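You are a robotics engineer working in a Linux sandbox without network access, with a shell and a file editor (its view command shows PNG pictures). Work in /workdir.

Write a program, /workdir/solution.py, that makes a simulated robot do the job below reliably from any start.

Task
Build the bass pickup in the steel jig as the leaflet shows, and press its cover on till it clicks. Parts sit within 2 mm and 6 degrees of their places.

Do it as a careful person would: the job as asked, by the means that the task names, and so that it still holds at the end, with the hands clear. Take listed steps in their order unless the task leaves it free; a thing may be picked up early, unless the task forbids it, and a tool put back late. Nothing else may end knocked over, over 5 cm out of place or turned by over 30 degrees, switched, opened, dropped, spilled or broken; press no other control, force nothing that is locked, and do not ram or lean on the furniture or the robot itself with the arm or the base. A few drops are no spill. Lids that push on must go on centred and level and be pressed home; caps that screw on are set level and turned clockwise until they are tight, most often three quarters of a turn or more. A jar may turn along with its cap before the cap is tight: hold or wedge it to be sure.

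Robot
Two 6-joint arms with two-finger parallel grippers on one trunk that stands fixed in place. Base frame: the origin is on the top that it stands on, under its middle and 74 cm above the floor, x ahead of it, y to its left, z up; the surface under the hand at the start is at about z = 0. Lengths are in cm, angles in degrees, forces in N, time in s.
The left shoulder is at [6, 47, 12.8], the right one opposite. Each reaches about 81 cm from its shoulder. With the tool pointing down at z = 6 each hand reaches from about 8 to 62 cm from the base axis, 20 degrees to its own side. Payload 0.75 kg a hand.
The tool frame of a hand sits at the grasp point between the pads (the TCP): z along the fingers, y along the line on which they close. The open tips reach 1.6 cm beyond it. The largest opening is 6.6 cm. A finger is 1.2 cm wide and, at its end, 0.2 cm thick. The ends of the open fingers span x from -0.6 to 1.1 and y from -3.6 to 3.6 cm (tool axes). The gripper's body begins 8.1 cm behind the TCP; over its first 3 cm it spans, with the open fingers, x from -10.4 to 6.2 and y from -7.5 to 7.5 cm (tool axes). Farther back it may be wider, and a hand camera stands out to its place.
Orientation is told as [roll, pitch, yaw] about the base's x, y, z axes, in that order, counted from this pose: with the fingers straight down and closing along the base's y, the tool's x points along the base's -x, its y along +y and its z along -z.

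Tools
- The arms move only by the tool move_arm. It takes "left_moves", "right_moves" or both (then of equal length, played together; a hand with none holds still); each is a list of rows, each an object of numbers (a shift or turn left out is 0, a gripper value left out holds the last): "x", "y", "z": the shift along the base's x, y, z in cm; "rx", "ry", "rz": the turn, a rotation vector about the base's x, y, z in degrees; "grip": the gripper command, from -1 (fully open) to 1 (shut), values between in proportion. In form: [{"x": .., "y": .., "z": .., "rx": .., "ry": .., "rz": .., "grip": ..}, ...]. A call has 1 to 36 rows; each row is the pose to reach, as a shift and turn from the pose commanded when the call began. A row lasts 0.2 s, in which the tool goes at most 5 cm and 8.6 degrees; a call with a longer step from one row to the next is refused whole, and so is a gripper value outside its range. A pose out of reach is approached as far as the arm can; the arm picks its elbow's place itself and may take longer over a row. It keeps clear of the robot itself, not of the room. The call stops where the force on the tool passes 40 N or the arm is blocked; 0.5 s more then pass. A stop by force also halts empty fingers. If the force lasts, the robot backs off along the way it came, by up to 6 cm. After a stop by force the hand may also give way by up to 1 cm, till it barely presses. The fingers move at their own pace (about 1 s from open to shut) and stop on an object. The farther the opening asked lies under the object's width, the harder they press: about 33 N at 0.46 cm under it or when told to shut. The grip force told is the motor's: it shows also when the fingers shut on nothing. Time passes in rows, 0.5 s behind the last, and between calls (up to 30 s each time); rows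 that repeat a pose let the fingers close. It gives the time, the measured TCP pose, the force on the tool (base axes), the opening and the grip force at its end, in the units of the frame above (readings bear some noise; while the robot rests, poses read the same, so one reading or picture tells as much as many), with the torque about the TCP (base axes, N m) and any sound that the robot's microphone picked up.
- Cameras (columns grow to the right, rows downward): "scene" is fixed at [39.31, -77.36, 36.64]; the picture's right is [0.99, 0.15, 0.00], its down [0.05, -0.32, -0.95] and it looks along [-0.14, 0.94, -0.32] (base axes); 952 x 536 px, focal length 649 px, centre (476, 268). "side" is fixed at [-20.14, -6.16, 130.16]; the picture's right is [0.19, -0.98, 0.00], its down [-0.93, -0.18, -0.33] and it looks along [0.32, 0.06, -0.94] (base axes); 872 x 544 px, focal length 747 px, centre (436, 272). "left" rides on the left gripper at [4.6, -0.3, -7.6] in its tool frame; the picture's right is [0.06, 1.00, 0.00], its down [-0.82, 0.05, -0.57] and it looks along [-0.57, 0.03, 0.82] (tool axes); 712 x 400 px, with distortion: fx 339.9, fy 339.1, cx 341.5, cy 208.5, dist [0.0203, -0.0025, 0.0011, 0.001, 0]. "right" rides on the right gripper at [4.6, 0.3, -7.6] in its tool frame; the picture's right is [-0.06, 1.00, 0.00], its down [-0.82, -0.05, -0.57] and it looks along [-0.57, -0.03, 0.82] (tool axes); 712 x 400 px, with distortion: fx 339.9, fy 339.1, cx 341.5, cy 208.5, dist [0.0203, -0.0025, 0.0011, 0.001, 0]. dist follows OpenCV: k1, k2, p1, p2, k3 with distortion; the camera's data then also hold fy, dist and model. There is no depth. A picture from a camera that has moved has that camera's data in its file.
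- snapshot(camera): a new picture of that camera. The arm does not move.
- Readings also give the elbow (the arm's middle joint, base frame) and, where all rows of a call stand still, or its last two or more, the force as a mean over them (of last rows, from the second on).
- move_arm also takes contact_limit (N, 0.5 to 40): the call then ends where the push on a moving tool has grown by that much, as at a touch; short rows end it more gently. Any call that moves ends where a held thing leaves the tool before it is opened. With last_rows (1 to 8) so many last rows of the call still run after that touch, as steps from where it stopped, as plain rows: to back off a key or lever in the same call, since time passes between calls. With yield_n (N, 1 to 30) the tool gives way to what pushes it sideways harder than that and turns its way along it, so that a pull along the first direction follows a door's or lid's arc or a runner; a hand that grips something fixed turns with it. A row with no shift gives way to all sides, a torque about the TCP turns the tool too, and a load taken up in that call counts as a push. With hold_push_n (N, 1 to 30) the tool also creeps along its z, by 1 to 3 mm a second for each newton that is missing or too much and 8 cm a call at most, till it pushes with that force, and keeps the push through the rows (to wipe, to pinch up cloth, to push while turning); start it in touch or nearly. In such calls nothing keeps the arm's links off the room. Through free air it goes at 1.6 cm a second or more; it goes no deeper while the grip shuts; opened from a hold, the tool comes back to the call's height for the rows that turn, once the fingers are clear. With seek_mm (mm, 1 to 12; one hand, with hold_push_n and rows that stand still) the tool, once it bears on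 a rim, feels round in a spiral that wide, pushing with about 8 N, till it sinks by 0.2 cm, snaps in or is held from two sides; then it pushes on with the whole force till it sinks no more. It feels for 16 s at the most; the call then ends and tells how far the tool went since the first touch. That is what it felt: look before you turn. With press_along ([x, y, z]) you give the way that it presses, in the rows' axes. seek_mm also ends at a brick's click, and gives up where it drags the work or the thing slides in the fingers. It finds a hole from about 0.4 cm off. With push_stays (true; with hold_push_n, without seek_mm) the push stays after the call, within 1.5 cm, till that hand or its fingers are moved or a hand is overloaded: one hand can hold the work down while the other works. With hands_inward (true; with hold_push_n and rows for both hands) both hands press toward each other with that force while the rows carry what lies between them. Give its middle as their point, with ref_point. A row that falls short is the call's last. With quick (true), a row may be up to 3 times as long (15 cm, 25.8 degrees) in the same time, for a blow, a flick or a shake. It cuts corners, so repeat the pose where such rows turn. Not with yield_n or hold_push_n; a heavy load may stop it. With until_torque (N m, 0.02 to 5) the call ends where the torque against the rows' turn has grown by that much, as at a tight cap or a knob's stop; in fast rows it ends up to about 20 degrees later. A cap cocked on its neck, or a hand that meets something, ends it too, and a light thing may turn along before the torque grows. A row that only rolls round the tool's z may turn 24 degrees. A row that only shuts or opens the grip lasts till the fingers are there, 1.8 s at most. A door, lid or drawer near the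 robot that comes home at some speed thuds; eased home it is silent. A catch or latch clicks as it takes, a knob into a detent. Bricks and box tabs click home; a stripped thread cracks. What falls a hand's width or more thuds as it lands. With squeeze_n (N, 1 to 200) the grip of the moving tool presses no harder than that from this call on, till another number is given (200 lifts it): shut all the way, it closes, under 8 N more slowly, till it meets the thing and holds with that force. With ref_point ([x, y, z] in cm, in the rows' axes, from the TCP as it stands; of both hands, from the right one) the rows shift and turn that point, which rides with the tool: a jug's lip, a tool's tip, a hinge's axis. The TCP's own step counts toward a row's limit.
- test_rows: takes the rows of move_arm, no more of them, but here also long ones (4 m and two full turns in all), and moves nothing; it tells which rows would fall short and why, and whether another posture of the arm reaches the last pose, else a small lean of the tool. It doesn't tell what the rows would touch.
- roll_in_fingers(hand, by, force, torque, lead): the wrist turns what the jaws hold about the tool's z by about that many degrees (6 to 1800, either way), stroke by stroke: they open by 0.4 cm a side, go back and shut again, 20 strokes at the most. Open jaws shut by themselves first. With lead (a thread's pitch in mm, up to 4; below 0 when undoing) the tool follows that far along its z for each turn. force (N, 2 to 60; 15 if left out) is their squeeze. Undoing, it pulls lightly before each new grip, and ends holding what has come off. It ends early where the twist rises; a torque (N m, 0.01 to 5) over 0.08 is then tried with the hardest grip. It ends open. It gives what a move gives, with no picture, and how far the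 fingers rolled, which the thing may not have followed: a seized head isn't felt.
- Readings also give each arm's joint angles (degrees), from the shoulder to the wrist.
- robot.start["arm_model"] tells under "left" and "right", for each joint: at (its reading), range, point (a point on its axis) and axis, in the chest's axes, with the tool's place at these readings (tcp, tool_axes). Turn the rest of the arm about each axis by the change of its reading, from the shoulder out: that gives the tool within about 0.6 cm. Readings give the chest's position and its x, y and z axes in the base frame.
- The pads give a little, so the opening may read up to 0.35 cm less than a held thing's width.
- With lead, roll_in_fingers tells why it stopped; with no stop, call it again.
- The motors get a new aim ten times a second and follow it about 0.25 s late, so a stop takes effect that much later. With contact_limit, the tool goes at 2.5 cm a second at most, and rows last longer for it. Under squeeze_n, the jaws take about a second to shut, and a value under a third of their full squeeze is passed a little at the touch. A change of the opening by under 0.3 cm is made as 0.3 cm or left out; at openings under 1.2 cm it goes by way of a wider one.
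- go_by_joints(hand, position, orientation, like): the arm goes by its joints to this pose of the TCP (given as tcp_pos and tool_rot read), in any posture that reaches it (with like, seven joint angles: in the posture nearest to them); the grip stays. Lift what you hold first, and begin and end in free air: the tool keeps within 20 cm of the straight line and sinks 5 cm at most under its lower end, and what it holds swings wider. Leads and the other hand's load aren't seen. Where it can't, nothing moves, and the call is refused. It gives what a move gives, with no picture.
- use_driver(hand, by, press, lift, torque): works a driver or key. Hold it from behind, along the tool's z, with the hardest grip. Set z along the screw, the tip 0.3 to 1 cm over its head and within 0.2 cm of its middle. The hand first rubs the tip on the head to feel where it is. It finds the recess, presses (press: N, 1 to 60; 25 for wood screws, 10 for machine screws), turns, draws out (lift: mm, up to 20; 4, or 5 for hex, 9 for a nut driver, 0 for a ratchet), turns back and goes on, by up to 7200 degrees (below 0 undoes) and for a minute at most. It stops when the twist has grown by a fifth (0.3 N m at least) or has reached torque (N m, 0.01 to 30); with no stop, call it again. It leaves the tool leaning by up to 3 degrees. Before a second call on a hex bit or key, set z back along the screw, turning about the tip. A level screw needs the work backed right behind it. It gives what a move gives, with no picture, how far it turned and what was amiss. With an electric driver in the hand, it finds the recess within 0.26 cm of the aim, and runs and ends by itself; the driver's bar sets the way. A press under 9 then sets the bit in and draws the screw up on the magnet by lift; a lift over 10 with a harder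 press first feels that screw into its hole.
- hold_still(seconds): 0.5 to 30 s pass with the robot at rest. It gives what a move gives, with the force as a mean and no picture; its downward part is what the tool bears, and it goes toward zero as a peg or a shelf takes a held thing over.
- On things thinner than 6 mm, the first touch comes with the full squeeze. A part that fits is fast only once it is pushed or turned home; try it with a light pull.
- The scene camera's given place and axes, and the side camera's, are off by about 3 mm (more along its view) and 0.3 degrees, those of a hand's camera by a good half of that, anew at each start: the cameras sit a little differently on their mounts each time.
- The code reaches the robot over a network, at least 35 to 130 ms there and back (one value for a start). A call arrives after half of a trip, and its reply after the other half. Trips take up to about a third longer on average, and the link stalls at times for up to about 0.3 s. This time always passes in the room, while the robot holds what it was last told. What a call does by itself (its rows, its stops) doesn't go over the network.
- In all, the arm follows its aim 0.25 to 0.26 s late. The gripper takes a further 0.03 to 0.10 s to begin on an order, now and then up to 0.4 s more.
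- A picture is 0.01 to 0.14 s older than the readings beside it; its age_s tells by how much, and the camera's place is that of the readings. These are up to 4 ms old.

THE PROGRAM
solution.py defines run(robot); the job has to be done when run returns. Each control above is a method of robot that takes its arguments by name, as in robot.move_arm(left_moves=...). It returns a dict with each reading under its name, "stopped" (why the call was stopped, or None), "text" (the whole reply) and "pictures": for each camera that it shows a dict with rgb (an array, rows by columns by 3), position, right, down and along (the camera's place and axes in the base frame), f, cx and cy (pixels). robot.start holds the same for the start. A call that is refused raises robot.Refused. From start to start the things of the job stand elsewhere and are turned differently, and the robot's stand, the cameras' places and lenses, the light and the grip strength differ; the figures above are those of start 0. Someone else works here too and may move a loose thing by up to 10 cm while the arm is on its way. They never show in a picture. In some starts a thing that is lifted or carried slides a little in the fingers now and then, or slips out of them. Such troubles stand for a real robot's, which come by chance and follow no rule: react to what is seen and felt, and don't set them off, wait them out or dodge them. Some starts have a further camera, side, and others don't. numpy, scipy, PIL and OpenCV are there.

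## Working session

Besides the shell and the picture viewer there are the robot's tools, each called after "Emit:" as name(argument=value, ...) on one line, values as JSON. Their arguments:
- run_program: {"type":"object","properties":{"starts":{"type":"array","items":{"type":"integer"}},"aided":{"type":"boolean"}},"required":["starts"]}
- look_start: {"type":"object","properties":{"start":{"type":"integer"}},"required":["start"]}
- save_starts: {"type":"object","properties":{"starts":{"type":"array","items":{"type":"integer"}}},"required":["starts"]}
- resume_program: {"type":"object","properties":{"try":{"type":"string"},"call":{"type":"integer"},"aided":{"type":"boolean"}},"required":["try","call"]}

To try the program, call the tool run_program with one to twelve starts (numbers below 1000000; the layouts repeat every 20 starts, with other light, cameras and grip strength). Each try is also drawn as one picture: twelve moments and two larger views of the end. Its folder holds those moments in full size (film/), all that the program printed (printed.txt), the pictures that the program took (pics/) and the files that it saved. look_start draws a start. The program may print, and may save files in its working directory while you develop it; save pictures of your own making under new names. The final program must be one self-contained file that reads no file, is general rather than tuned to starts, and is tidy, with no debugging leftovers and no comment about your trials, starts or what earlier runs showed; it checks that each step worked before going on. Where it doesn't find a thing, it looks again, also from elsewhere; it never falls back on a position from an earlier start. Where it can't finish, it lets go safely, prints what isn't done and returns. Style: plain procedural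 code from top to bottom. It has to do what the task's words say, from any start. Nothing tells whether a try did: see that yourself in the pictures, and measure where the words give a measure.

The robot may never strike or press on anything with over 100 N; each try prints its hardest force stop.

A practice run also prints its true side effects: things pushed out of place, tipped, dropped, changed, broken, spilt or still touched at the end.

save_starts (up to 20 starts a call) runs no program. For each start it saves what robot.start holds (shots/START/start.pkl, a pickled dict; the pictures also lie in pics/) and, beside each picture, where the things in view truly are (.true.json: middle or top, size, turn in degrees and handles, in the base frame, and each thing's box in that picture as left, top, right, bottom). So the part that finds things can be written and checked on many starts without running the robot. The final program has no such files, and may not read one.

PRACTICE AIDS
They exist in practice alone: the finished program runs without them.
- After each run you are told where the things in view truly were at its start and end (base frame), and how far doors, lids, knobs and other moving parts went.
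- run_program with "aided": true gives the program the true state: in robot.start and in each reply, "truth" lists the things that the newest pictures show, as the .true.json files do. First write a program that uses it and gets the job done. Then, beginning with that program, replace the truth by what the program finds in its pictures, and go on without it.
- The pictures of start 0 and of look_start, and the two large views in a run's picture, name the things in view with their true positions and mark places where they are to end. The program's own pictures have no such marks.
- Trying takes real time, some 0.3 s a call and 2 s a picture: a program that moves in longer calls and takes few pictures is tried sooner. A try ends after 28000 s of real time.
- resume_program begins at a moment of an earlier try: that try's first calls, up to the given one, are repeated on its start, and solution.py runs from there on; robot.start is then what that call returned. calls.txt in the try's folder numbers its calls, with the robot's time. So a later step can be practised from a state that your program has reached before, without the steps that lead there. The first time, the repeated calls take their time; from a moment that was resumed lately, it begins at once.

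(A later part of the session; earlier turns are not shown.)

Emit:
resume_program(try="056_start143", call=417, aided=true)

```text
start 143: the program ran to its end; ended at 789 s after 13 calls; force stops 0; side effects: none; picture: runs/057_start143/film.png
truly, at the start (base frame, cm): base plate middle [32.5, 32.3, 1.7], turned 58.0 degrees; ferrite bar middle [12.2, 23.5, 2.0], turned -90.0 degrees; wound coil middle [20.2, 23.5, 1.6], turned -90.0 degrees; ferrite bar middle [16.8, 23.5, 2.0], turned -90.0 degrees; wound coil middle [25.0, 23.5, 1.6], turned -90.0 degrees; pole piece middle [25.9, -10.9, 1.8], turned 54.0 degrees; pole piece middle [3.4, -21.8, 0.9], turned -176.0 degrees; pole piece middle [8.8, -18.9, 0.9], turned -172.0 degrees; pole piece middle [2.3, -28.8, 0.9], turned 8.0 degrees; pole piece middle [22.3, -24.7, 1.8], turned -62.0 degrees; pole piece middle [27.9, -7.2, 0.5], turned -1.0 degrees; pole piece middle [11.6, -9.5, 1.8], turned 22.0 degrees; pole piece middle [27.2, -25.1, 1.8], turned -106.0 degrees; pickup cover middle [33.6, -25.6, 1.8], turned 89.0 degrees; leaflet middle [47.5, 3.0, 13.3], turned -90.0 degrees; steel pickup jig middle [20.0, 3.0, 1.0], turned -90.0 degrees
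truly, at the end (base frame, cm): base plate middle [20.0, 3.0, 2.6], turned 90.0 degrees; ferrite bar middle [18.8, 3.0, 2.4], turned -90.0 degrees; wound coil middle [18.8, 3.1, 3.5], turned -90.0 degrees; ferrite bar middle [21.2, 3.0, 2.4], turned 90.0 degrees; wound coil middle [21.1, 3.1, 3.5], turned -90.0 degrees; pole piece middle [18.8, 0.3, 3.7], turned 60.0 degrees; pole piece middle [21.1, 2.1, 3.7], turned 94.0 degrees; pole piece middle [18.8, 3.9, 3.7], turned 107.0 degrees; pole piece middle [21.1, 3.9, 3.7], turned -94.0 degrees; pole piece middle [18.8, 5.8, 3.7], turned -138.0 degrees; pole piece middle [21.1, 5.7, 3.7], turned -29.0 degrees; pole piece middle [18.8, 2.2, 3.7], turned 87.0 degrees; pole piece middle [21.1, 0.3, 3.7], turned 162.0 degrees; pickup cover middle [31.8, -38.4, 1.2], turned 88.0 degrees; pole board middle [23.2, -16.7, 0.7], turned -91.0 degrees; coil board middle [22.0, 23.5, 0.8], turned -90.0 degrees
]))
    ~~~~~~~~^^^^^^^^^^^^^^^^^^^^^^^^^^^^^^^^^^^^^^^^^^^^^^^^^^^^^^^^^^^^^^^^^^^^^^^^^^
  File "/workdir/harness.py", line 19, in g
    try: r=f(*a,**k)
           ~^^^^^^^^
  File "/workdir/prog.py", line 1238, in travel
    follow(hand, within_limits(path), opening, learn=0.3)
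    ~~~~~~^^^^^^^^^^^^^^^^^^^^^^^^^^^^^^^^^^^^^^^^^^^^^^^
  File "/workdir/prog.py", line 289, in follow
    send(hand, commands + [rest - shake, rest + shake, rest], opening)
    ~~~~^^^^^^^^^^^^^^^^^^^^^^^^^^^^^^^^^^^^^^^^^^^^^^^^^^^^^^^^^^^^^^
  File "/workdir/harness.py", line 19, in g
    try: r=f(*a,**k)
           ~^^^^^^^^
  File "/workdir/prog.py", line 266, in send
    raise Trouble("the %s arm was stopped: %s" % (hand, reply["stopped"] or "it fell short"))
prog.Trouble: the right arm was stopped: stopped in row 7 (right hand): the held thing left the tool; the commanded pose is now the measured one

end t 789.1 real 19 built 13 calls 13 pics 2
```

View /workdir/runs/057_start143/film.png

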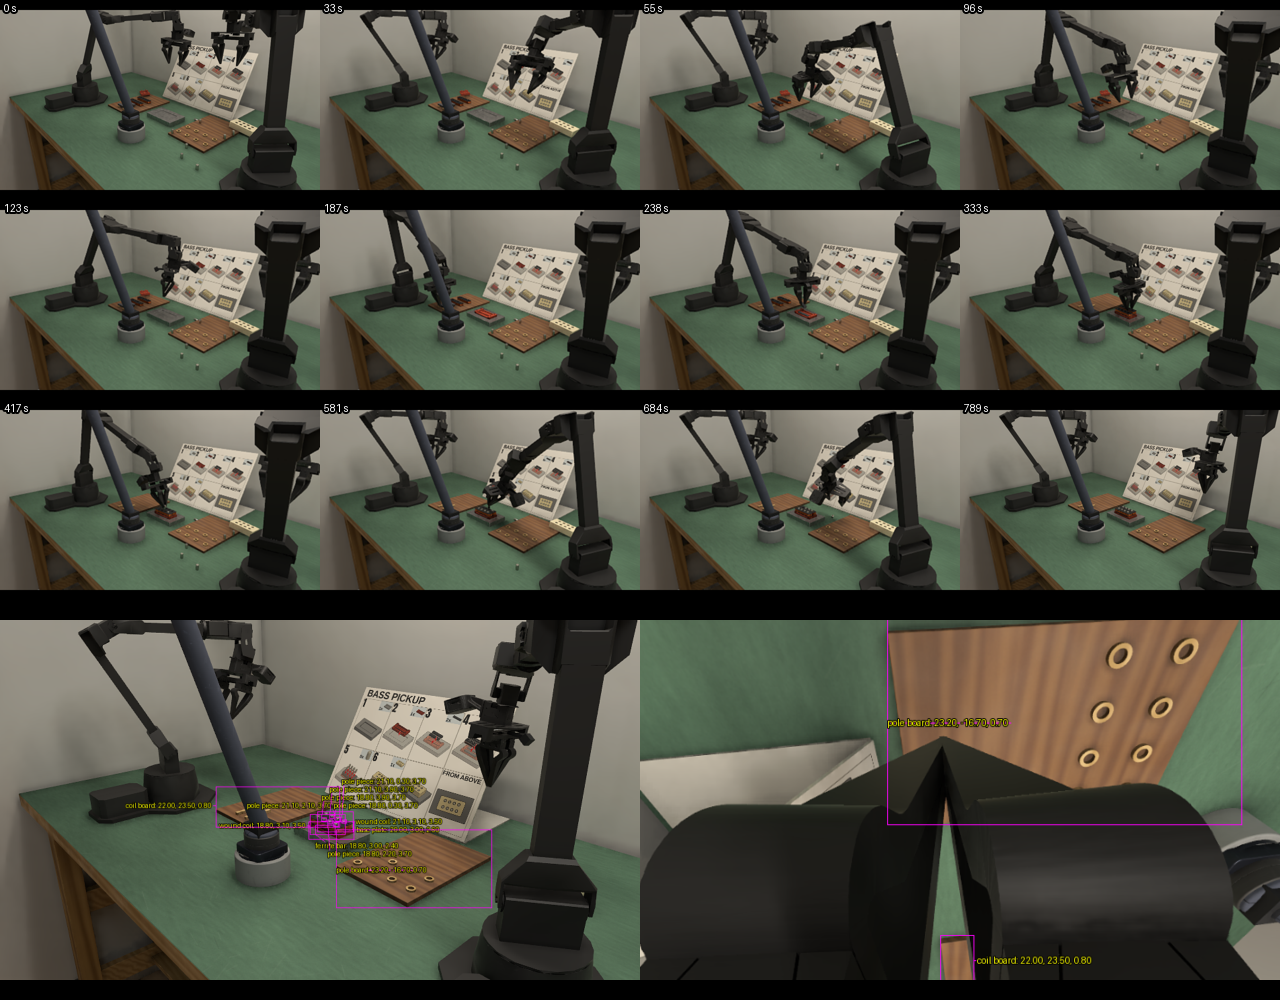

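```bash
cd /workdir; grep -l "left the tool" runs/*/log.txt | wc -l; for f in $(grep -l "left the tool" runs/0[2-5]*/log.txt); do awk -v f=$f '/PART/{p=$5" "$6} /REPLY.*left the tool/{match($0,/row [0-9]+/); print f, p, substr($0,RSTART,RLENGTH)}' $f; done | sed 's/runs.//; s/.log.txt//' | column -c 200
```

```text
15bash: column: command not found
```

```bash
cd /workdir; for f in $(grep -l "left the tool" runs/0[2-5]*/log.txt); do awk -v f=$f '/PART/{p=$5" "$6} /picked/{pk=$5" "$8" "$9" "$10" "$11" "$12" "$13" "$14" "$15" "$16" "$17} /REPLY.*left the tool/{match($0,/row [0-9]+/); print f, p, substr($0,RSTART,RLENGTH),pk}' $f; done | sed 's/runs.//; s/.log.txt//'; sed -n 1,140p parts/p3*.py
```

```text
022_start0 pole 6 row 4 right pinch [-0.05 0. 1.28] axis [-0.14 0. -0.99] q [
022_start3 coil 0 row 7 left pinch [-0.89 0. 0.71] axis [ 0.01 0. -1. ]
022_start3 coil 0 row 13 left pinch [-1. -0. 0.81] axis [ 0. -0. -1.] q
032_start13 plate 0 row 6 left pinch [-4.03 0. 0.61] axis [ 0.14 0. -0.99] q
033_start22 coil 1 row 12 left pinch [-1. 0. 0.81] axis [-0. 0. -1.] q [
040_start47 plate 0 row 7 left pinch [-4.04 0. 0.62] axis [ 0. 0. -1.] q
041_start64 cover 0 row 7 right pinch [-3.26 0. 1.38] axis [-0. 0. -1.] q [
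042_start0 plate 0 row 8 left pinch [-3.99 0. 0.62] axis [-0. 0. -1.] q [
043_start0 coil 0 row 11 left pinch [-0.99 0. 0.95] axis [-0. 0. -1.] q [
047_start102 coil 0 row 6 left pinch [-1.04 0. 0.94] axis [ 0. 0. -1.] q
047_start104 plate 0 row 8 left pinch [-3.94 0. 0.64] axis [ 0. 0. -1.] q
047_start105 cover 0 row 18 right pinch [-3.21 0. 1.38] axis [-0. 0. -1.] q [
048_start113 coil 0 row 8 left pinch [0.56 0. 1.02] axis [-0.27 0. -0.96] q [
048_start113 coil 0 row 19 left pinch [0.54 0. 0.91] axis [-0.27 0. -0.96] q [
048_start116 coil 0 row 12 left pinch [0.58 0. 1.06] axis [-0.41 0. -0.91] q [
048_start116 coil 1 row 7 left pinch [-0. 0. 1.49] axis [-0.4 0. -0.91] q [
048_start118 coil 1 row 9 left pinch [-1.07 0. 0.97] axis [ 0. 0. -1.] q
048_start118 cover 0 row 7 right pinch [-3.09 0. 1.48] axis [ 0. 0. -1.] q
057_start143  row 7 right pinch [-3.16 0. 1.43] axis [ 0. 0. -1.] q
# ---------------------------------------------------------------- edge models
# An edge point is a row of position, direction, shade and side. Outlines run anticlockwise.
# The shade tells which side of the edge is darker, the side from where alone it shows.

INSIDE, OUTSIDE = 1, -1


def edge_line(start, end, count, shade=0, side=0):
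    start, end = np.array(start, float), np.array(end, float)
    share = (np.arange(count)[:, None] + 0.5) / count
    return np.c_[start + (end - start) * share, np.tile([*unit(end - start), shade, side], (count, 1))]


def edge_sides(x, y, z, half_x, half_y, count, shade=0, side=0):
    return np.vstack([edge_line([x - sign * half_x, y - sign * half_y, z], [x + sign * half_x, y - sign * half_y, z],
                                count, shade, side) for sign in (1, -1)])


def edge_ends(x, y, z, half_x, half_y, count, shade=0, side=0):
    return np.vstack([edge_line([x + sign * half_x, y - sign * half_y, z], [x + sign * half_x, y + sign * half_y, z],
                                count, shade, side) for sign in (1, -1)])


def edge_rectangle(z, half_x, half_y, corner, spacing=0.45, shade=0, side=0):
    return np.vstack([edge_sides(0, 0, z, half_x - corner, half_y, int(2 * half_x / spacing) + 2, shade, side),
                      edge_ends(0, 0, z, half_x, half_y - corner, int(2 * half_y / spacing) + 2, shade, side)])


def edge_circle(x, y, z, radius, count, shade=0, side=0):
    angle = np.arange(count) * 2 * np.pi / count
    return np.c_[x + radius * np.cos(angle), y + radius * np.sin(angle), np.full(count, z),
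                 -np.sin(angle), np.cos(angle), np.tile([0, shade, side], (count, 1))]


def block(x, y, half_x, half_y, bottom, top):
    return [x - half_x, y - half_y, bottom, x + half_x, y + half_y, top]


def model(edges, blocks, slips=()):
    """A shape: its edges, the blocks that hide edges, and the shifts by which a fit of it may go astray."""
    return {"edges": np.vstack(edges), "blocks": np.array(blocks, float).reshape(-1, 6), "slips": slips}


def lengthwise(*steps):
    return shift(np.outer(steps, [1, -1]).ravel())


ROWS = (1.175, -1.175)
HOLES = (-2.7, -0.9, 0.9, 2.7)
PINS = (-4.05, 4.05)
FLOOR, DECK, LEDGE = 0.27, 0.65, 1.05
SIZE = {"jig": (14.4, 9.0, 2.0), "plate": (9.2, 4.6, LEDGE), "bar": (6.0, 1.2, 0.8), "coil": (9.0, 2.2, 1.3),
        "upright coil": (9.0, 1.3, 2.2), "upturned coil": (9.0, 2.2, 1.3), "pole": (0.95, 0.95, 1.8),
        "lying pole": (1.8, 0.95, 0.95), "cover": (9.7, 5.1, 2.3)}
COIL_OUTLINE = [edge_sides(0, 0, 1.27, 3.9, 1.097, 20), edge_ends(0, 0, 1.27, 4.5, 0.55, 7),
                edge_rectangle(0, 4.5, 1.1, 0.55, 0.9, side=OUTSIDE)]
MODELS = {
    "jig": model([edge_rectangle(2, 7.2, 4.49, 0.4, 0.6), edge_rectangle(2, 4.745, 2.447, 0.2, shade=INSIDE)],
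                 [block(0, 0, 7.2, 4.5, 0, 1.7)]),
    "plate": model([edge_ends(0, 0, LEDGE, 4.6, 2.05, 12), edge_sides(0, 0, DECK, 3.2, 2.3, 18),
                    edge_ends(0, 0, LEDGE, 3.42, 2.05, 16, INSIDE),
                    edge_ends(0, 0, DECK, 3.42, 2.05, 10, OUTSIDE, INSIDE),
                    edge_rectangle(0, 4.6, 2.3, 0.3, 0.9, side=OUTSIDE)]
                   + [edge_sides(x, 0, LEDGE, 0.35, 2.3, 4) for x in (-4.0, 4.0)]
                   + [edge_ends(0, y, DECK - 0.07, 3.035, 0.5, 4, INSIDE, INSIDE) for y in ROWS]
                   + [edge_ends(0, y, FLOOR, 3.035, 0.5, 4, OUTSIDE, INSIDE) for y in ROWS]
                   + [edge_sides(0, y, FLOOR, 2.8, 0.63, 10, OUTSIDE, INSIDE) for y in ROWS]
                   + [edge_sides(0, y, DECK, 2.8, 0.725, 10, INSIDE) for y in ROWS]
                   + [edge_circle(x, y, LEDGE, 0.15, 20, INSIDE, OUTSIDE) for x in PINS for y in ROWS],
                   [block(0, 0, 4.6, 2.3, 0, FLOOR), block(0, 0, 4.6, 0.44, 0, DECK)]
                   + [block(0, y, 4.6, 0.195, 0, DECK) for y in (-2.105, 2.105)]
                   + [block(x, 0, 0.59, 2.3, 0, LEDGE) for x in (-4.01, 4.01)]
                   + [block(x, y, 0.15, 0.15, 0, 1.8) for x in PINS for y in ROWS], lengthwise(0.2, 0.6, 1.2)),
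    "bar": model([edge_sides(0, 0, 0.8, 2.8, 0.6, 18), edge_ends(0, 0, 0.8, 3, 0.5, 7),
                  edge_rectangle(0, 3, 0.6, 0.1, side=OUTSIDE)], [block(0, 0, 3, 0.6, 0, 0.8)],
                 lengthwise(0.2, 0.4, 0.6, 0.8, 1.0, 1.2)),
    "coil": model(COIL_OUTLINE + [edge_circle(x, 0, 1.3, 0.57, 14, INSIDE, OUTSIDE) for x in HOLES]
                  + [edge_circle(x, 0, 1.22, 0.49, 12, INSIDE, INSIDE) for x in HOLES]
                  + [edge_circle(x, 0, 1.3, 0.182, 8) for x in PINS],
                  [block(0, 0, 4.5, 1.1, 0, 1.2)], lengthwise(0.2, 0.4, 0.9, 1.8)),
    "upturned coil": model(COIL_OUTLINE + [edge_circle(x, 0, 1.3, 0.5, 24) for x in HOLES],
                           [block(0, 0, 4.5, 1.1, 0, 1.2)], lengthwise(0.2, 0.4, 0.9, 1.8)),
    "upright coil": model([edge_sides(0, 0, 2.2, 3.9, 0.65, 14, side=INSIDE),
                           edge_sides(0, 0, 2.1, 3.9, 0.55, 14, OUTSIDE), edge_ends(0, 0, 1.1, 4.42, 0.45, 10),
                           edge_sides(0, 0, 0, 3.9, 0.65, 14, side=OUTSIDE)],
                          [block(0, 0, 3.7, 0.65, 0, 2.05)], lengthwise(0.3, 0.6, 1.0)),
    "pole": model([edge_circle(0, 0, 1.8, 0.41, 24)], [block(0, 0, 0.42, 0.42, 0, 1.8)]),
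    "lying pole": model([edge_rectangle(0.475, 0.9, 0.475, 0.1)], [block(0, 0, 0.9, 0.475, 0, 0.95)]),
    "cover": model([edge_rectangle(2.3, 4.85, 2.55, 0.35), edge_rectangle(0, 4.85, 2.55, 0.35, 0.7, side=OUTSIDE)]
                   + [edge_circle(x, y, 2.3, 0.535, 12, INSIDE) for x in HOLES for y in ROWS],
                   [block(0, 0, 4.85, 2.55, 0, 2.3)], lengthwise(0.2, 1.8)),
}
POLE_TOP = model([edge_circle(0, 0, 1.8, 0.41, 32), edge_circle(0, 0, 1.735, 0.475, 24, side=INSIDE)], [])
HELD_POLE = model([POLE_TOP["edges"], edge_circle(0, 0, 0.065, 0.475, 40, side=OUTSIDE)]
                  + [edge_line([0, y, 0.15], [0, y, 0.9], 4) for y in (-0.475, 0.475)], [])

# The corners of a fingertip and the ways in which the finger's edges run up from them, in the
# tool frame, for the finger on the +y side of a shut gripper.
TIP_FRONT, TIP_BACK = np.array([0.84, 0.0, 1.6]), np.array([-0.125, 0.0, 1.6])
UP_FRONT, UP_BACK = np.array([0.205, 0.416, -1.0]), np.array([-0.348, 0.093, -1.0])
TIP_THICKNESS = np.array([0.0, 0.296, 0.0])
PINCH = (TIP_FRONT + TIP_BACK) / 2


def on_finger(points, opening, side):
    return (np.asarray(points) + [0, opening / 2, 0]) * [1, side, 1]


def finger_model(opening):
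    lines = ((TIP_FRONT + TIP_THICKNESS + 3 * UP_FRONT, TIP_FRONT + TIP_THICKNESS + 0.3 * UP_FRONT, 14),
             (0.85 * TIP_FRONT + 0.15 * TIP_BACK, 0.15 * TIP_FRONT + 0.85 * TIP_BACK, 8),
             (TIP_BACK + 0.3 * UP_BACK, TIP_BACK + 3 * UP_BACK, 14))
    return model([edge_line(*on_finger(ends, opening, side), count, side)
                  for *ends, count in lines for side in (1, -1)], [])


def block_corners(box):
    return np.stack(grid(box[[0, 3]], box[[1, 4]], box[[2, 5]]), 1)


# ---------------------------------------------------------------- pictures

def picture_pose(picture):
    pose = shift(*picture["position"])
    left, _, right = np.linalg.svd(np.c_[picture["right"], picture["down"], picture["along"]])
    pose[:3, :3] = left @ right
    return pose


def project(view, points):
    """The pixels of points given in the camera's frame."""
    depth = np.maximum(points[..., 2], 0.3)
    x, y = points[..., 0] / depth, points[..., 1] / depth
    k1, k2, p1, p2, k3 = view["dist"]
    r = np.minimum(x * x + y * y, 3)
    grow = 1 + r * (k1 + r * (k2 + r * k3))
    return np.stack([x * grow + 2 * p1 * x * y + p2 * (r + 2 * x * x),
                     y * grow + p1 * (r + 2 * y * y) + 2 * p2 * x * y], -1) * view["focal"] + view["centre"]
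```

```bash
cd /workdir; sed -n 140,320p parts/p3*.py; cat parts/p4*.py
```

```text
def without(view, outlines, margin):
    """The view with the hulls of some point sets (in the camera's frame) masked out."""
    covered = np.zeros_like(view["free"])
    for points in outlines:
        cv2.fillConvexPoly(covered, cv2.convexHull(np.round(project(view, points)).astype(np.int32)), 1)
    covered = cv2.dilate(covered, cv2.getStructuringElement(cv2.MORPH_ELLIPSE, (2 * margin + 1,) * 2))
    return dict(view, free=view["free"] & (1 - covered))


def make_view(hand, picture):
    opening, image = read_opening(hand), picture["rgb"].astype(np.float32)
    smooth = cv2.blur(image, (1, 3))
    view = {"hand": hand, "q": read_joints(hand), "opening": opening, "image": image, "cache": {},
            "grain": np.median(np.linalg.norm(smooth[:, 2:] - smooth[:, :-2], axis=2)),
            "focal": np.array([picture["f"], picture.get("fy", picture["f"])]),
            "centre": np.array([picture["cx"], picture["cy"]]), "dist": picture.get("dist", np.zeros(5)),
            "free": np.ones(picture["rgb"].shape[:2], np.uint8)}
    blade = [TIP_FRONT, TIP_BACK, TIP_FRONT + TIP_THICKNESS, TIP_FRONT + TIP_THICKNESS + 6 * UP_FRONT,
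             TIP_BACK + 7 * UP_BACK, TIP_FRONT + 7 * UP_FRONT * [1, 0.22, 1]]
    carriage = [[2.8, 0.55, -4.5], [2.8, 3.2, -4.5], [2.0, 0.45, -3.6], [0.5, 0.6, -6.5], [0.5, 3.2, -6.5]]
    to_camera = invert(camera_mount(hand))
    return without(view, [apply(to_camera, on_finger(points, opening, side))
                          for points in (blade, carriage) for side in (1, -1)], 4)


def look(hand):
    return make_view(hand, state["robot"].snapshot(camera=hand)["pictures"][hand])


def hidden(blocks, points, eye):
    """Which points lie behind one of the blocks, seen from the eye."""
    if not len(blocks):
        return np.zeros(len(points), bool)
    ray = eye - points
    ray = np.where(abs(ray) < 1e-9, 1e-9, ray)
    low, high = (blocks[:, None, :3] + 0.035 - points) / ray, (blocks[:, None, 3:] - 0.035 - points) / ray
    enter, leave = np.minimum(low, high).max(2), np.maximum(low, high).min(2)
    return ((leave > np.maximum(enter, 0)) & (enter < 1)).any(0)


def edges_in_view(view, shape, pose):
    """The edge points of a shape that face the camera, with their pixels and directions there."""
    edges, eye = shape["edges"], invert(pose)[:3, 3]
    edges = edges[edges[:, 7] * np.cross(edges[:, 3:6], eye - edges[:, :3])[:, 2] >= 0]
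    edges = edges[~hidden(shape["blocks"], edges[:, :3], eye)]
    if "screen" in view:
        camera, blocks = view["screen"]
        edges = edges[~hidden(blocks, apply(camera @ pose, edges[:, :3]), camera[:3, 3])]
    pixels = project(view, apply(pose, edges[:, :3]))
    return edges, pixels, unit(project(view, apply(pose, edges[:, :3] + 0.01 * edges[:, 3:6])) - pixels)


def is_free(view, pixels):
    height, width = view["free"].shape
    x, y = np.moveaxis(np.round(pixels).astype(int), -1, 0)
    inside = (x > 2) & (x < width - 3) & (y > 2) & (y < height - 3)
    return inside & (view["free"][np.clip(y, 0, height - 1), np.clip(x, 0, width - 1)] > 0)


def measure_edges(view, shape, pose, reach):
    """Looks across each edge of a shape for the picture's edge: points, normals, offsets, contrasts."""
    edges, pixels, along = edges_in_view(view, shape, pose)
    keep = is_free(view, pixels)
    edges, pixels, along = edges[keep], pixels[keep], along[keep]
    normal = np.c_[-along[:, 1], along[:, 0]]
    if not len(edges):
        return edges[:, :3], normal, np.zeros(0), np.zeros(0)
    steps = np.arange(-reach - 1.5, reach + 1.6, 0.5)
    profile = sum(cv2.remap(view["image"], ((pixels + side * along)[:, None] + steps[:, None] * normal[:, None])
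                            .astype(np.float32), None, cv2.INTER_CUBIC, borderMode=cv2.BORDER_REPLICATE)
                  for side in (-1, 0, 1)) / 3
    change, steps = profile[:, 3:] - profile[:, :-3], (steps[3:] + steps[:-3]) / 2
    contrast = np.maximum(np.linalg.norm(change, axis=2) - 1.4 * view["grain"], 0)
    contrast /= profile.mean((1, 2))[:, None] + 30
    contrast[edges[:, 6:7] * change.sum(2) < 0] = 0
    middle = contrast[:, 1:-1]
    peaks = (middle >= contrast[:, :-2]) & (middle > contrast[:, 2:]) & (middle > 0.015)
    score = peaks * np.sqrt(middle) * np.exp(-0.5 * (steps[1:-1] / (0.6 * reach)) ** 2)
    best, index = score.argmax(1) + 1, np.arange(len(edges))
    before, at, after = (contrast[index, best + k] for k in (-1, 0, 1))
    offset = steps[best] + np.clip(0.25 * (before - after) / np.minimum(before - 2 * at + after, -1e-9), -0.5, 0.5)
    return edges[:, :3], normal, offset, np.where(score.max(1) > 0, at, 0)


def edge_slopes(view, shape, pose, reach):
    """For each edge point in view: how its offset in the picture changes with the pose, that offset, its contrast."""
    points, normal, offset, contrast = measure_edges(view, shape, pose, reach)
    seen = apply(pose, points)
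    pull = normal * view["focal"] / seen[:, 2:]
    pull = np.c_[pull, -(pull * seen[:, :2]).sum(1) / seen[:, 2]] @ pose[:3, :3]
    return np.c_[pull, np.cross(points, pull), offset, contrast]


def fit(view, shape, pose, doubt, pivot=(0, 0, 0), reaches=(6, 4, 3, 2, 2), others=()):
    """Fits a shape's pose in the camera's frame to the edges in a view, and in others given with their cameras' poses.

    doubt is the likely error of the given pose, as a twist about a pivot in the shape's frame. The result
    tells the pose, how many edge points were in view and which share of them the pictures bear out.
    """
    expected, views, lever = pose, [(view, np.eye(4)), *others], np.eye(6)
    lever[:3, 3:] = np.cross(np.eye(3), pivot).T
    prior = lever.T @ np.diag(1 / np.square(doubt)) @ lever
    for reach in reaches:
        rows = np.vstack([edge_slopes(each, shape, frame @ pose, reach) for each, frame in views])
        slope, offset, contrast = rows[:, :6], rows[:, 6], rows[:, 7]
        step, astray = np.zeros(6), to_twist(invert(expected) @ pose)
        for scale in (0.5 * reach, 0.3 * reach, max(0.2 * reach, 0.5)):
            weight = np.minimum(contrast / 0.15, 1) / (1 + ((offset - slope @ step) / scale) ** 2) ** 2
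            knowledge = (slope.T * weight) @ slope + prior
            step = np.linalg.solve(knowledge, slope.T @ (weight * offset) - prior @ astray)
        pose = pose @ from_twist(step)
    agree = np.minimum(contrast / 0.05, 1) * (abs(offset - slope @ step) < 0.8)
    return {"pose": pose, "count": len(rows), "share": agree.sum() / max(len(rows), 1), "knowledge": knowledge}


def edge_maps(view):
    """How near each pixel is to an edge, for eight directions of the edge."""
    if "edges" not in view["cache"]:
        image = cv2.GaussianBlur(view["image"], (0, 0), 1.0)
        dx, dy = cv2.Sobel(image, -1, 1, 0) / 8, cv2.Sobel(image, -1, 0, 1) / 8
        xx, xy, yy = (dx * dx).sum(2), (dx * dy).sum(2), (dy * dy).sum(2)
        contrast = np.sqrt(xx + yy) / (cv2.GaussianBlur(image.mean(2), (0, 0), 3) + 30)
        strength, angle = np.clip((contrast - 0.012) / 0.05, 0, 1), 0.5 * np.arctan2(2 * xy, xx - yy)
        view["cache"]["edges"] = np.array([
            cv2.GaussianBlur(cv2.dilate((strength * np.cos(angle - k * np.pi / 8) ** 8).astype(np.float32),
                                        np.ones((3, 3))), (0, 0), 1.2) for k in range(8)])
    return view["cache"]["edges"]


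def slide(view, shape, poses, radius, count):
    """Slides each pose across the picture and returns the few that match its edges best."""
    maps, found = edge_maps(view), []
    steps = np.arange(-radius, radius + 1, 2)
    offsets = np.stack(grid(steps, steps), 1)
    for pose in poses:
        _, pixels, along = edges_in_view(view, shape, pose)
        direction = np.round(np.arctan2(-along[:, 0], along[:, 1]) / (np.pi / 8)).astype(int) % 8
        moved = np.round(pixels[:, None] + offsets).astype(int)
        free = is_free(view, moved)
        moved *= free[..., None]
        score = (maps[direction[:, None], moved[..., 1], moved[..., 0]] * free).sum(0)
        score = (score / (free.sum(0) + 0.2 * len(pixels) + 0.1)).astype(np.float32).reshape(len(steps), -1)
        peaks = np.flatnonzero(score == cv2.dilate(score, np.ones((5, 5))))
        for k in peaks[np.argsort(-score.ravel()[peaks])[:2]]:
            sideways = np.append(offsets[k] / view["focal"] * pose[2, 3], 0)
            found.append((score.ravel()[k], shift(*sideways) @ pose))
    return [pose for _, pose in sorted(found, key=lambda entry: -entry[0])[:count]]


def merit(match):
    return match["share"] * match["count"] / (match["count"] + 10)


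def is_borne_out(match, kind, share, in_view):
    """Whether a fit had enough of a part's edges in view, and the pictures bear out enough of these."""
    return match["share"] > share and match["count"] > in_view * len(MODELS[kind]["edges"])


def unslipped(view, shape, match, doubt, pivot=(0, 0, 0)):
    """A fit, or a clearly better one a little way off: a long shape's sides match wherever its ends are."""
    rivals = [fit(view, shape, match["pose"] @ slip, doubt, pivot, (4, 3, 2, 2)) for slip in shape["slips"]]
    return max([match] + [rival for rival in rivals if merit(rival) > 1.05 * merit(match)], key=merit)


def locate(view, shape, poses, doubt, radius, count=4, pivot=(0, 0, 0)):
    """The best fit of a shape near any of some guessed poses."""
    fits = [fit(view, shape, pose, doubt, pivot, (4, 3, 2, 2)) for pose in slide(view, shape, poses, radius, count)]
    return unslipped(view, shape, max(fits, key=merit), doubt, pivot)


def track(view, shape, poses, doubt, radius, pivot=(0, 0, 0)):
    """The fit of a shape at the first pose, unless one farther off is clearly better."""
    near = fit(view, shape, poses[0], doubt, pivot)
    far = locate(view, shape, poses, doubt, radius, 3, pivot)
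    return far if merit(far) > 1.1 * merit(near) else near


# ---------------------------------------------------------------- finding things

CELL = 0.25
MAP_X, MAP_Y = np.arange(-6, 64, CELL), np.arange(-52, 52, CELL)
BOARD, RACK = 0.9, 1.6
LEAFLET_LEAN = 0.65
COLOUR = {"jig": "steel", "plate": "red", "cover": "pale", "coil": "dull", "bar": "dull", "upright coil": "copper"}
NEEDED = {"cover": 1, "plate": 1, "coil": 2, "bar": 2, "pole": 8}
ROUNDED = ("pole", "lying pole", "upright coil")
HALF_TURN = turn(2, 180)


def colours(view):
    """Masks of the kinds of surface in a view, judged against the table's green."""
    if "colours" not in view["cache"]:
        logs = np.log(cv2.GaussianBlur(view["image"], (0, 0), 1.0) + 6)
        tone = np.dstack([logs[..., 0] - logs[..., 1], logs[..., 2] - logs[..., 1], logs[..., 1]])
        table = (tone[..., 0] < -0.1) & (tone[..., 0] + tone[..., 1] < -0.27) & (view["free"] > 0)
        if table.sum() > 4000:
            arms[view["hand"]]["table tone"] = np.median(tone[table], 0)
        red, blue, light = np.moveaxis(tone - arms[view["hand"]]["table tone"], -1, 0)
        grey = (blue > 0.09) & (red > 0.1) & (red < 0.45)
        view["cache"]["colours"] = {
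            "wood": (red > 0.42) & (red < 0.66) & (blue < 0.06) & (blue > -0.25),
            "red": (red > 0.72) & (blue > -0.27),
            "copper": (red > 0.6) & (blue < -0.2),
            "steel": grey & (light > -0.3),
            "polished": (abs(red - 0.27) < 0.11) & (blue > 0.04) & (light > -1),
            "dull": (grey & (light < 0.45)) | ((light < -0.9) & (red > 0.1)),
            "pale": (red > 0.17) & (red < 0.42) & (blue > -0.15) & (light > 0.1)}
    return view["cache"]["colours"]


def top_view(view, colour, height):
    """A map of a level plane: 1 where it shows that colour, -1 where another, 0 where it is not seen."""
    x, y = grid(MAP_X, MAP_Y)
    seen = apply(invert(camera_pose(view)), np.c_[x, y, np.full(len(x), height)])
    pixels = project(view, seen)
    pixels[(seen[:, 2] < 3) | (np.linalg.norm(seen, axis=1) > 48)] = -9
    signs = ((colours(view)[colour] * 2.0 - 1) * view["free"]).astype(np.float32)
    return cv2.remap(signs, pixels.reshape(len(MAP_X), -1, 2).astype(np.float32), None, cv2.INTER_LINEAR)


def on_plane(view, pixels, height):
    """Where the rays through some pixels meet a level plane."""
    camera = camera_pose(view)
    matrix = np.array([[view["focal"][0], 0, view["centre"][0]], [0, view["focal"][1], view["centre"][1]], [0, 0, 1]])
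    flat = cv2.undistortPoints(np.reshape(pixels, (-1, 1, 2)).astype(float), matrix, np.array(view["dist"], float))
    rays = np.c_[flat[:, 0], np.ones(len(flat))] @ camera[:3, :3].T
    return camera[:3, 3] + rays * (height - camera[2, 3]) / np.minimum(rays[:, 2:], -1e-3)


def on_table(x, y):
    """Whether a place is clear of the leaflet and of the robot's own mast and feet."""
    foot, right, left = state["leaflet"]
    return (((x < foot - 0.5) | ((x < foot + 10) & ((y < right) | (y > left))))
            & (np.hypot(x, y) > 6.5) & (np.hypot(x - 6, abs(y) - 47) > 11.5))


def rectangles(view, kind, count, level):
    """The places and headings at which a patch of a part's colour and outline shows best."""
    length, width, height = SIZE[kind]
    plane = top_view(view, COLOUR[kind], level + {"jig": 0, "bar": RACK}.get(kind, 0.6) + height)
    plane *= on_table(MAP_X[:, None], MAP_Y)
    rows, columns = np.nonzero(plane > 0.5)
    if len(rows) * CELL ** 2 < 0.3 * length * width:
        return []
    reach = int(length / 2 / CELL) + 10
    top, left = max(rows.min() - reach, 0), max(columns.min() - reach, 0)
    plane = plane[top:rows.max() + reach, left:columns.max() + reach]
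    x, y = np.mgrid[-reach:reach + 1, -reach:reach + 1] * CELL
    yaws, scores = np.arange(0, 180, 7.5), []
    for angle in np.radians(yaws):
        beyond = np.maximum(abs(x * np.cos(angle) + y * np.sin(angle)) - length / 2,
                            abs(y * np.cos(angle) - x * np.sin(angle)) - width / 2)
        inside, around = beyond < 0, (beyond > 0.2) & (beyond < 0.8)
        kernel = 0.6 * inside / inside.sum() - 0.4 * around / around.sum()
        scores.append(cv2.filter2D(plane, -1, kernel.astype(np.float32), borderType=cv2.BORDER_CONSTANT))
    best, yaw = np.max(scores, 0), yaws[np.argmax(scores, 0)]
    peaks = np.argwhere((best == cv2.dilate(best, np.ones((9, 9)))) & (best > 0.42))
    peaks = sorted(peaks, key=lambda peak: -best[tuple(peak)])[:count]
    return [(MAP_X[top + i], MAP_Y[left + j], yaw[i, j]) for i, j in peaks]


def resting_poses(kind, x, y, yaw, level):
    """The ways in which a part may lie there: flat, or tipped over an edge."""
    flat = {"jig": (0,), "bar": (0, BOARD, RACK)}.get(kind, (0, BOARD))
    tips = (-30, -14, 14, 30) if level or kind == "coil" else (-13, 13) if kind in ("plate", "cover") else ()
    middle = SIZE[kind][2] / 2
    return [shift(x, y, level + z + middle) @ lean @ turn(2, yaw + twist) @ shift(z=-middle)
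            for z, lean in [(z, np.eye(4)) for z in flat] + [(0.8, turn(axis, tip)) for axis in (0, 1) for tip in tips]
            for twist in (-4, 0, 4)]


def spread_of(kind, match):
    """How far a fitted pose may be off: by the fit itself and, the farther away, by the arm's errors."""
    eye = invert(match["pose"])[:3, 3]
    length, angle = 0.02 + 0.0003 * eye @ eye, 0.0001 * eye @ eye
    spread = np.linalg.inv(match["knowledge"]) + np.diag([length] * 3 + [angle] * 3) ** 2
    if kind in ROUNDED:
        sight = unit(eye - [0, 0, SIZE[kind][2]])
        spread[:3, :3] += 0.4 * np.outer(sight, sight)
    return spread


def colour_shares(view, kind, pose, colour=None):
    """How much of a part's top at this pose has a colour, by default its own, and how much of what lies around it."""
    length, width, height = SIZE[kind]
    inside = edge_rectangle(DECK if kind == "plate" else height, length / 2 - 0.3, width / 2 - 0.3, 0.2)
    around = edge_rectangle(height, length / 2 + 0.8, width / 2 + 0.8, 0.2)
    shares = []
    for points in (inside, around):
        pixels = project(view, apply(pose, points[:, :3]))
        x, y = np.round(pixels[is_free(view, pixels)]).astype(int).T
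        shares.append(colours(view)[colour or COLOUR[kind]][y, x].sum() / max(len(x), 1))
    return shares


def ground(point, margin=0):
    """The height of the table or of a board at a place, or within a margin of it."""
    near = [np.all(abs(invert(pose) @ [*point[:2], 0, 1])[:2] < half + margin) for pose, half in state["boards"]]
    return BOARD if any(near) else 0


def spot_parts(view, kind, level=0):
    """The fits of all parts of a kind that show clearly in a view, on the table or at a level over it."""
    to_camera, found = invert(camera_pose(view)), []
    for x, y, yaw in rectangles(view, kind, 4 if COLOUR[kind] == "dull" else 2, level):
        poses = [to_camera @ pose for pose in resting_poses(kind, x, y, yaw, level)]
        radius = int(np.clip(550 / poses[0][2, 3], 14, 44))
        lean = 0.01 if kind == "bar" and not level else 0.25
        match = locate(view, MODELS[kind], poses, [1, 1, 0.8, lean, lean, 0.2], radius, 6, (0, 0, SIZE[kind][2]))
        inside, around = colour_shares(view, kind, match["pose"])
        if is_borne_out(match, kind, 0.72 if kind == "bar" else 0.62, 0.35) \
                and inside > 0.75 and around < (0.7 if level else 0.45):
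            found.append(match)
    return found


def spot_poles(view, level=None):
    """The kinds and fits of the poles in a view: patches of polished steel, round if one stands, oblong if it lies.

    A pole that is known to rest at some level may show less cleanly.
    """
    to_camera, found, known = invert(camera_pose(view)), [], level is not None
    mask = cv2.morphologyEx(colours(view)["polished"] * view["free"], cv2.MORPH_OPEN, np.ones((3, 3)))
    _, labels, stats, middles = cv2.connectedComponentsWithStats(mask)
    cut_off = labels[cv2.erode(view["free"], np.ones((5, 5)), borderValue=0) == 0]
    for label in np.setdiff1d(np.flatnonzero((stats[:, 4] > 30) & (stats[:, 4] < 4000)), cut_off):
        rows, columns = np.nonzero(labels == label)
        fullness = len(rows) / (4 * np.pi * np.sqrt(np.linalg.det(np.cov(rows, columns) + np.eye(2) / 12)))
        light = view["image"][rows, columns].mean(1)
        glints = np.percentile(light, 90) > 1.3 * np.median(light)
        for kind, top, (shortest, longest) in (("pole", 1.8, (0.33, 0.6)), ("lying pole", 0.7, (0.8, 1.25))):
            base = level if known else ground(on_plane(view, middles[label], top + BOARD / 2)[0])
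            points = on_plane(view, np.c_[columns, rows], base + top)[:, :2]
            spreads, axes = np.linalg.eigh(np.cov(points.T))
            narrow, wide = 2 * np.sqrt(abs(spreads))
            clean = fullness > 0.84 if known else fullness > 0.925 and (glints or kind == "pole")
            if clean and 0.3 < narrow < 0.57 and shortest < wide < longest:
                yaw = 0 if kind == "pole" else np.degrees(np.arctan2(axes[1, 1], axes[0, 1]))
                found.append((kind, {"pose": to_camera @ shift(*points.mean(0), base) @ turn(2, yaw), "share": fullness,
                                     "count": len(rows), "knowledge": np.diag([30.0, 30, 30, 100, 100, 20]) ** 2}))
    return found


def middle_of(thing):
    return (thing["pose"] @ [0, 0, SIZE[thing["kind"]][2] / 2, 1])[:3]


def covers(thing, point, margin):
    """Whether a point lies over a thing's outline."""
    local = invert(thing["pose"]) @ [*point[:2], middle_of(thing)[2], 1]
    return np.all(abs(local[:2]) < np.array(SIZE[thing["kind"]][:2]) / 2 + margin)


def forget(thing):
    state["things"] = [other for other in state["things"] if other is not thing]


def part_of(kind):
    """The kind of part, whichever way up it is."""
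    return kind.split()[-1]


def loose(kind):
    return [thing for thing in state["things"] if part_of(thing["kind"]) == part_of(kind)]


def update(thing, pose, spread):
    """Merges a new measurement into what is known of a thing, or starts afresh if the two disagree."""
    if pose[:3, 0] @ thing["pose"][:3, 0] < 0:
        flip = np.diag([-1.0, -1, 1] * 2)
        pose, spread = pose @ HALF_TURN, flip @ spread @ flip
    change = to_twist(invert(thing["pose"]) @ pose)
    weight = np.linalg.inv(thing["spread"] + spread)
    gain = thing["spread"] @ weight
    if change @ weight @ change < 30:
        pose = thing["pose"] @ from_twist(gain @ change)
        spread = (np.eye(6) - gain) @ thing["spread"] + np.diag([0.04] * 3 + [0.004] * 3) ** 2
    thing.update(pose=pose, spread=spread)
    for twin in loose(thing["kind"]):
        if twin is not thing and covers(thing, middle_of(twin), 0.1):
            forget(twin)


def missing(kind):
    return NEEDED[kind] - sum(built == kind for built, _ in state["built"])


def over_jig(point, margin):
    return covers({"kind": "jig", "pose": jig_pose()}, point, margin)


def is_sought(kind):
    """Whether to look for this kind of part. A coil is taken to stand on its edge only if one is lacking."""
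    return missing("coil") > len(loose(kind)) if kind == "upright coil" else missing(kind)


def could_be_loose(thing):
    """Whether a find rests on the table or a board, off the jig, and is not just a patch on a longer part."""
    kind, middle = thing["kind"], middle_of(thing)
    longer = [other for other in state["things"]
              if part_of(other["kind"]) != part_of(kind) and SIZE[other["kind"]][0] > SIZE[kind][0]]
    return (-0.8 < middle[2] - SIZE[kind][2] / 2 < ground(middle, 3) + 1.6 and on_table(*middle[:2])
            and not over_jig(middle, 0.2) and not any(covers(other, middle, 0) for other in longer))


def note_find(view, kind, match, skip):
    """Adds a part that shows in a view to the list of things, or merges it with the one that is known there."""
    new = {"kind": kind, "pose": camera_pose(view) @ match["pose"], "spread": spread_of(kind, match),
           "merit": merit(match)}
    if not could_be_loose(new):
        return
    old = next((thing for thing in loose(kind) if covers(thing, middle_of(new), 0.6)), None)
    if old is None or (old is not skip and old["kind"] != kind):
        forget(old)
        state["things"].append(new)
    elif old is not skip and new["merit"] > 0.8 * old["merit"]:
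        update(old, new["pose"], new["spread"])
        old["merit"] = max(old["merit"], new["merit"])


def notice(views, skip=None):
    """Notes the loose parts that show in some views, but leaves what is known of one thing alone."""
    for sought in (*NEEDED, "upright coil"):
        for view in views if is_sought(sought) else ():
            finds = spot_poles(view) if sought == "pole" else [(sought, match) for match in spot_parts(view, sought)]
            for kind, match in finds:
                note_find(view, kind, match, skip)


def map_table(views):
    """Finds the two boards and the foot of the leaflet that leans behind the jig."""
    square = np.ones((5, 5), np.uint8)
    bright = [np.maximum(top_view(view, "steel", 0), top_view(view, "pale", 0)) > 0.5 for view in views]
    paper = sum(cv2.morphologyEx(plane.astype(np.uint8), cv2.MORPH_OPEN, square) for plane in bright) > 0
    paper[MAP_X < state["jig"][0] + 8] = False
    rows = np.flatnonzero(paper[:, abs(MAP_Y - state["jig"][1]) < 9].sum(1) * CELL > 8)
    if len(rows):
        edge = MAP_Y[paper[rows[0]:rows[0] + 8].any(0) & (abs(MAP_Y - state["jig"][1]) < 32)]
        state["leaflet"] = MAP_X[rows[0]] - CELL, edge.min() - 0.5, edge.max() + 0.5
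    planes = np.array([top_view(view, "wood", BOARD) for view in views])
    wood = ((planes > 0.5).sum(0) > 0.4 * (planes != 0).sum(0)) & (MAP_X < state["leaflet"][0])[:, None]
    wood = cv2.morphologyEx(cv2.morphologyEx(wood.astype(np.uint8), cv2.MORPH_OPEN, square), cv2.MORPH_CLOSE, square)
    state["boards"] = []
    for side in (1, -1):
        rows, columns = np.nonzero(wood * ((MAP_Y - state["jig"][1]) * side > 0))
        if len(rows) * CELL ** 2 > 50:
            middle, size, yaw = cv2.minAreaRect(np.c_[MAP_X[rows], MAP_Y[columns]].astype(np.float32))
            state["boards"].append((shift(*middle) @ turn(2, yaw), np.array(size) / 2 + CELL / 2))


def weight_of(match, length, angle):
    spread = np.linalg.inv(match["knowledge"]) + np.diag([length] * 3 + [angle] * 3) ** 2
    return np.linalg.cholesky(np.linalg.inv(spread)).T


def sight_fingers(views):
    """Measures how the camera sits on the hand, from the fingers' outline against the brightest of some views."""
    hand, image = views[0]["hand"], np.max([view["image"] for view in views], 0)
    view = dict(views[0], image=image, free=np.ones_like(views[0]["free"]))
    match = max((fit(view, finger_model(view["opening"]), guess @ invert(arms[hand]["mount"]),
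                     [0.3, 0.3, 0.4, 0.005, 0.005, 0.005], reaches=(14, 10, 6, 4, 3, 2, 2))
                 for guess in shift(*grid([-0.3, 0, 0.3], [-0.25, 0, 0.25]))), key=merit)
    if match["share"] > 0.75:
        arms[hand]["finger sightings"] = [(match["pose"], weight_of(match, 0.012, 0.01))]
        arms[hand]["errors"][14:] = to_twist(invert(match["pose"] @ arms[hand]["mount"]))


def sight_jig(view):
    """Looks for the empty jig in a view and, if it shows, improves the calibration with it."""
    for match in sorted(spot_parts(view, "jig"), key=merit)[-1:]:
        pose = camera_pose(view) @ match["pose"]
        if abs(pose[2, 3]) > 3 or tilt(pose) > 12:
            return False
        if "jig" not in state:
            state["jig"] = np.array([pose[0, 3], pose[1, 3], heading(pose) % 180])
        if np.linalg.norm(pose[:2, 3] - state["jig"][:2]) > 7:
            return False
        if pose[:3, 0] @ jig_pose()[:3, 0] < 0:
            match = fit(view, MODELS["jig"], match["pose"] @ HALF_TURN, [1, 1, 1, 0.2, 0.2, 0.2], reaches=(2, 2))
        arms[view["hand"]]["jig sightings"].append((view["q"], match["pose"], weight_of(match, 0.03, 0.002)))
        calibrate()
        return True
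    return False
```

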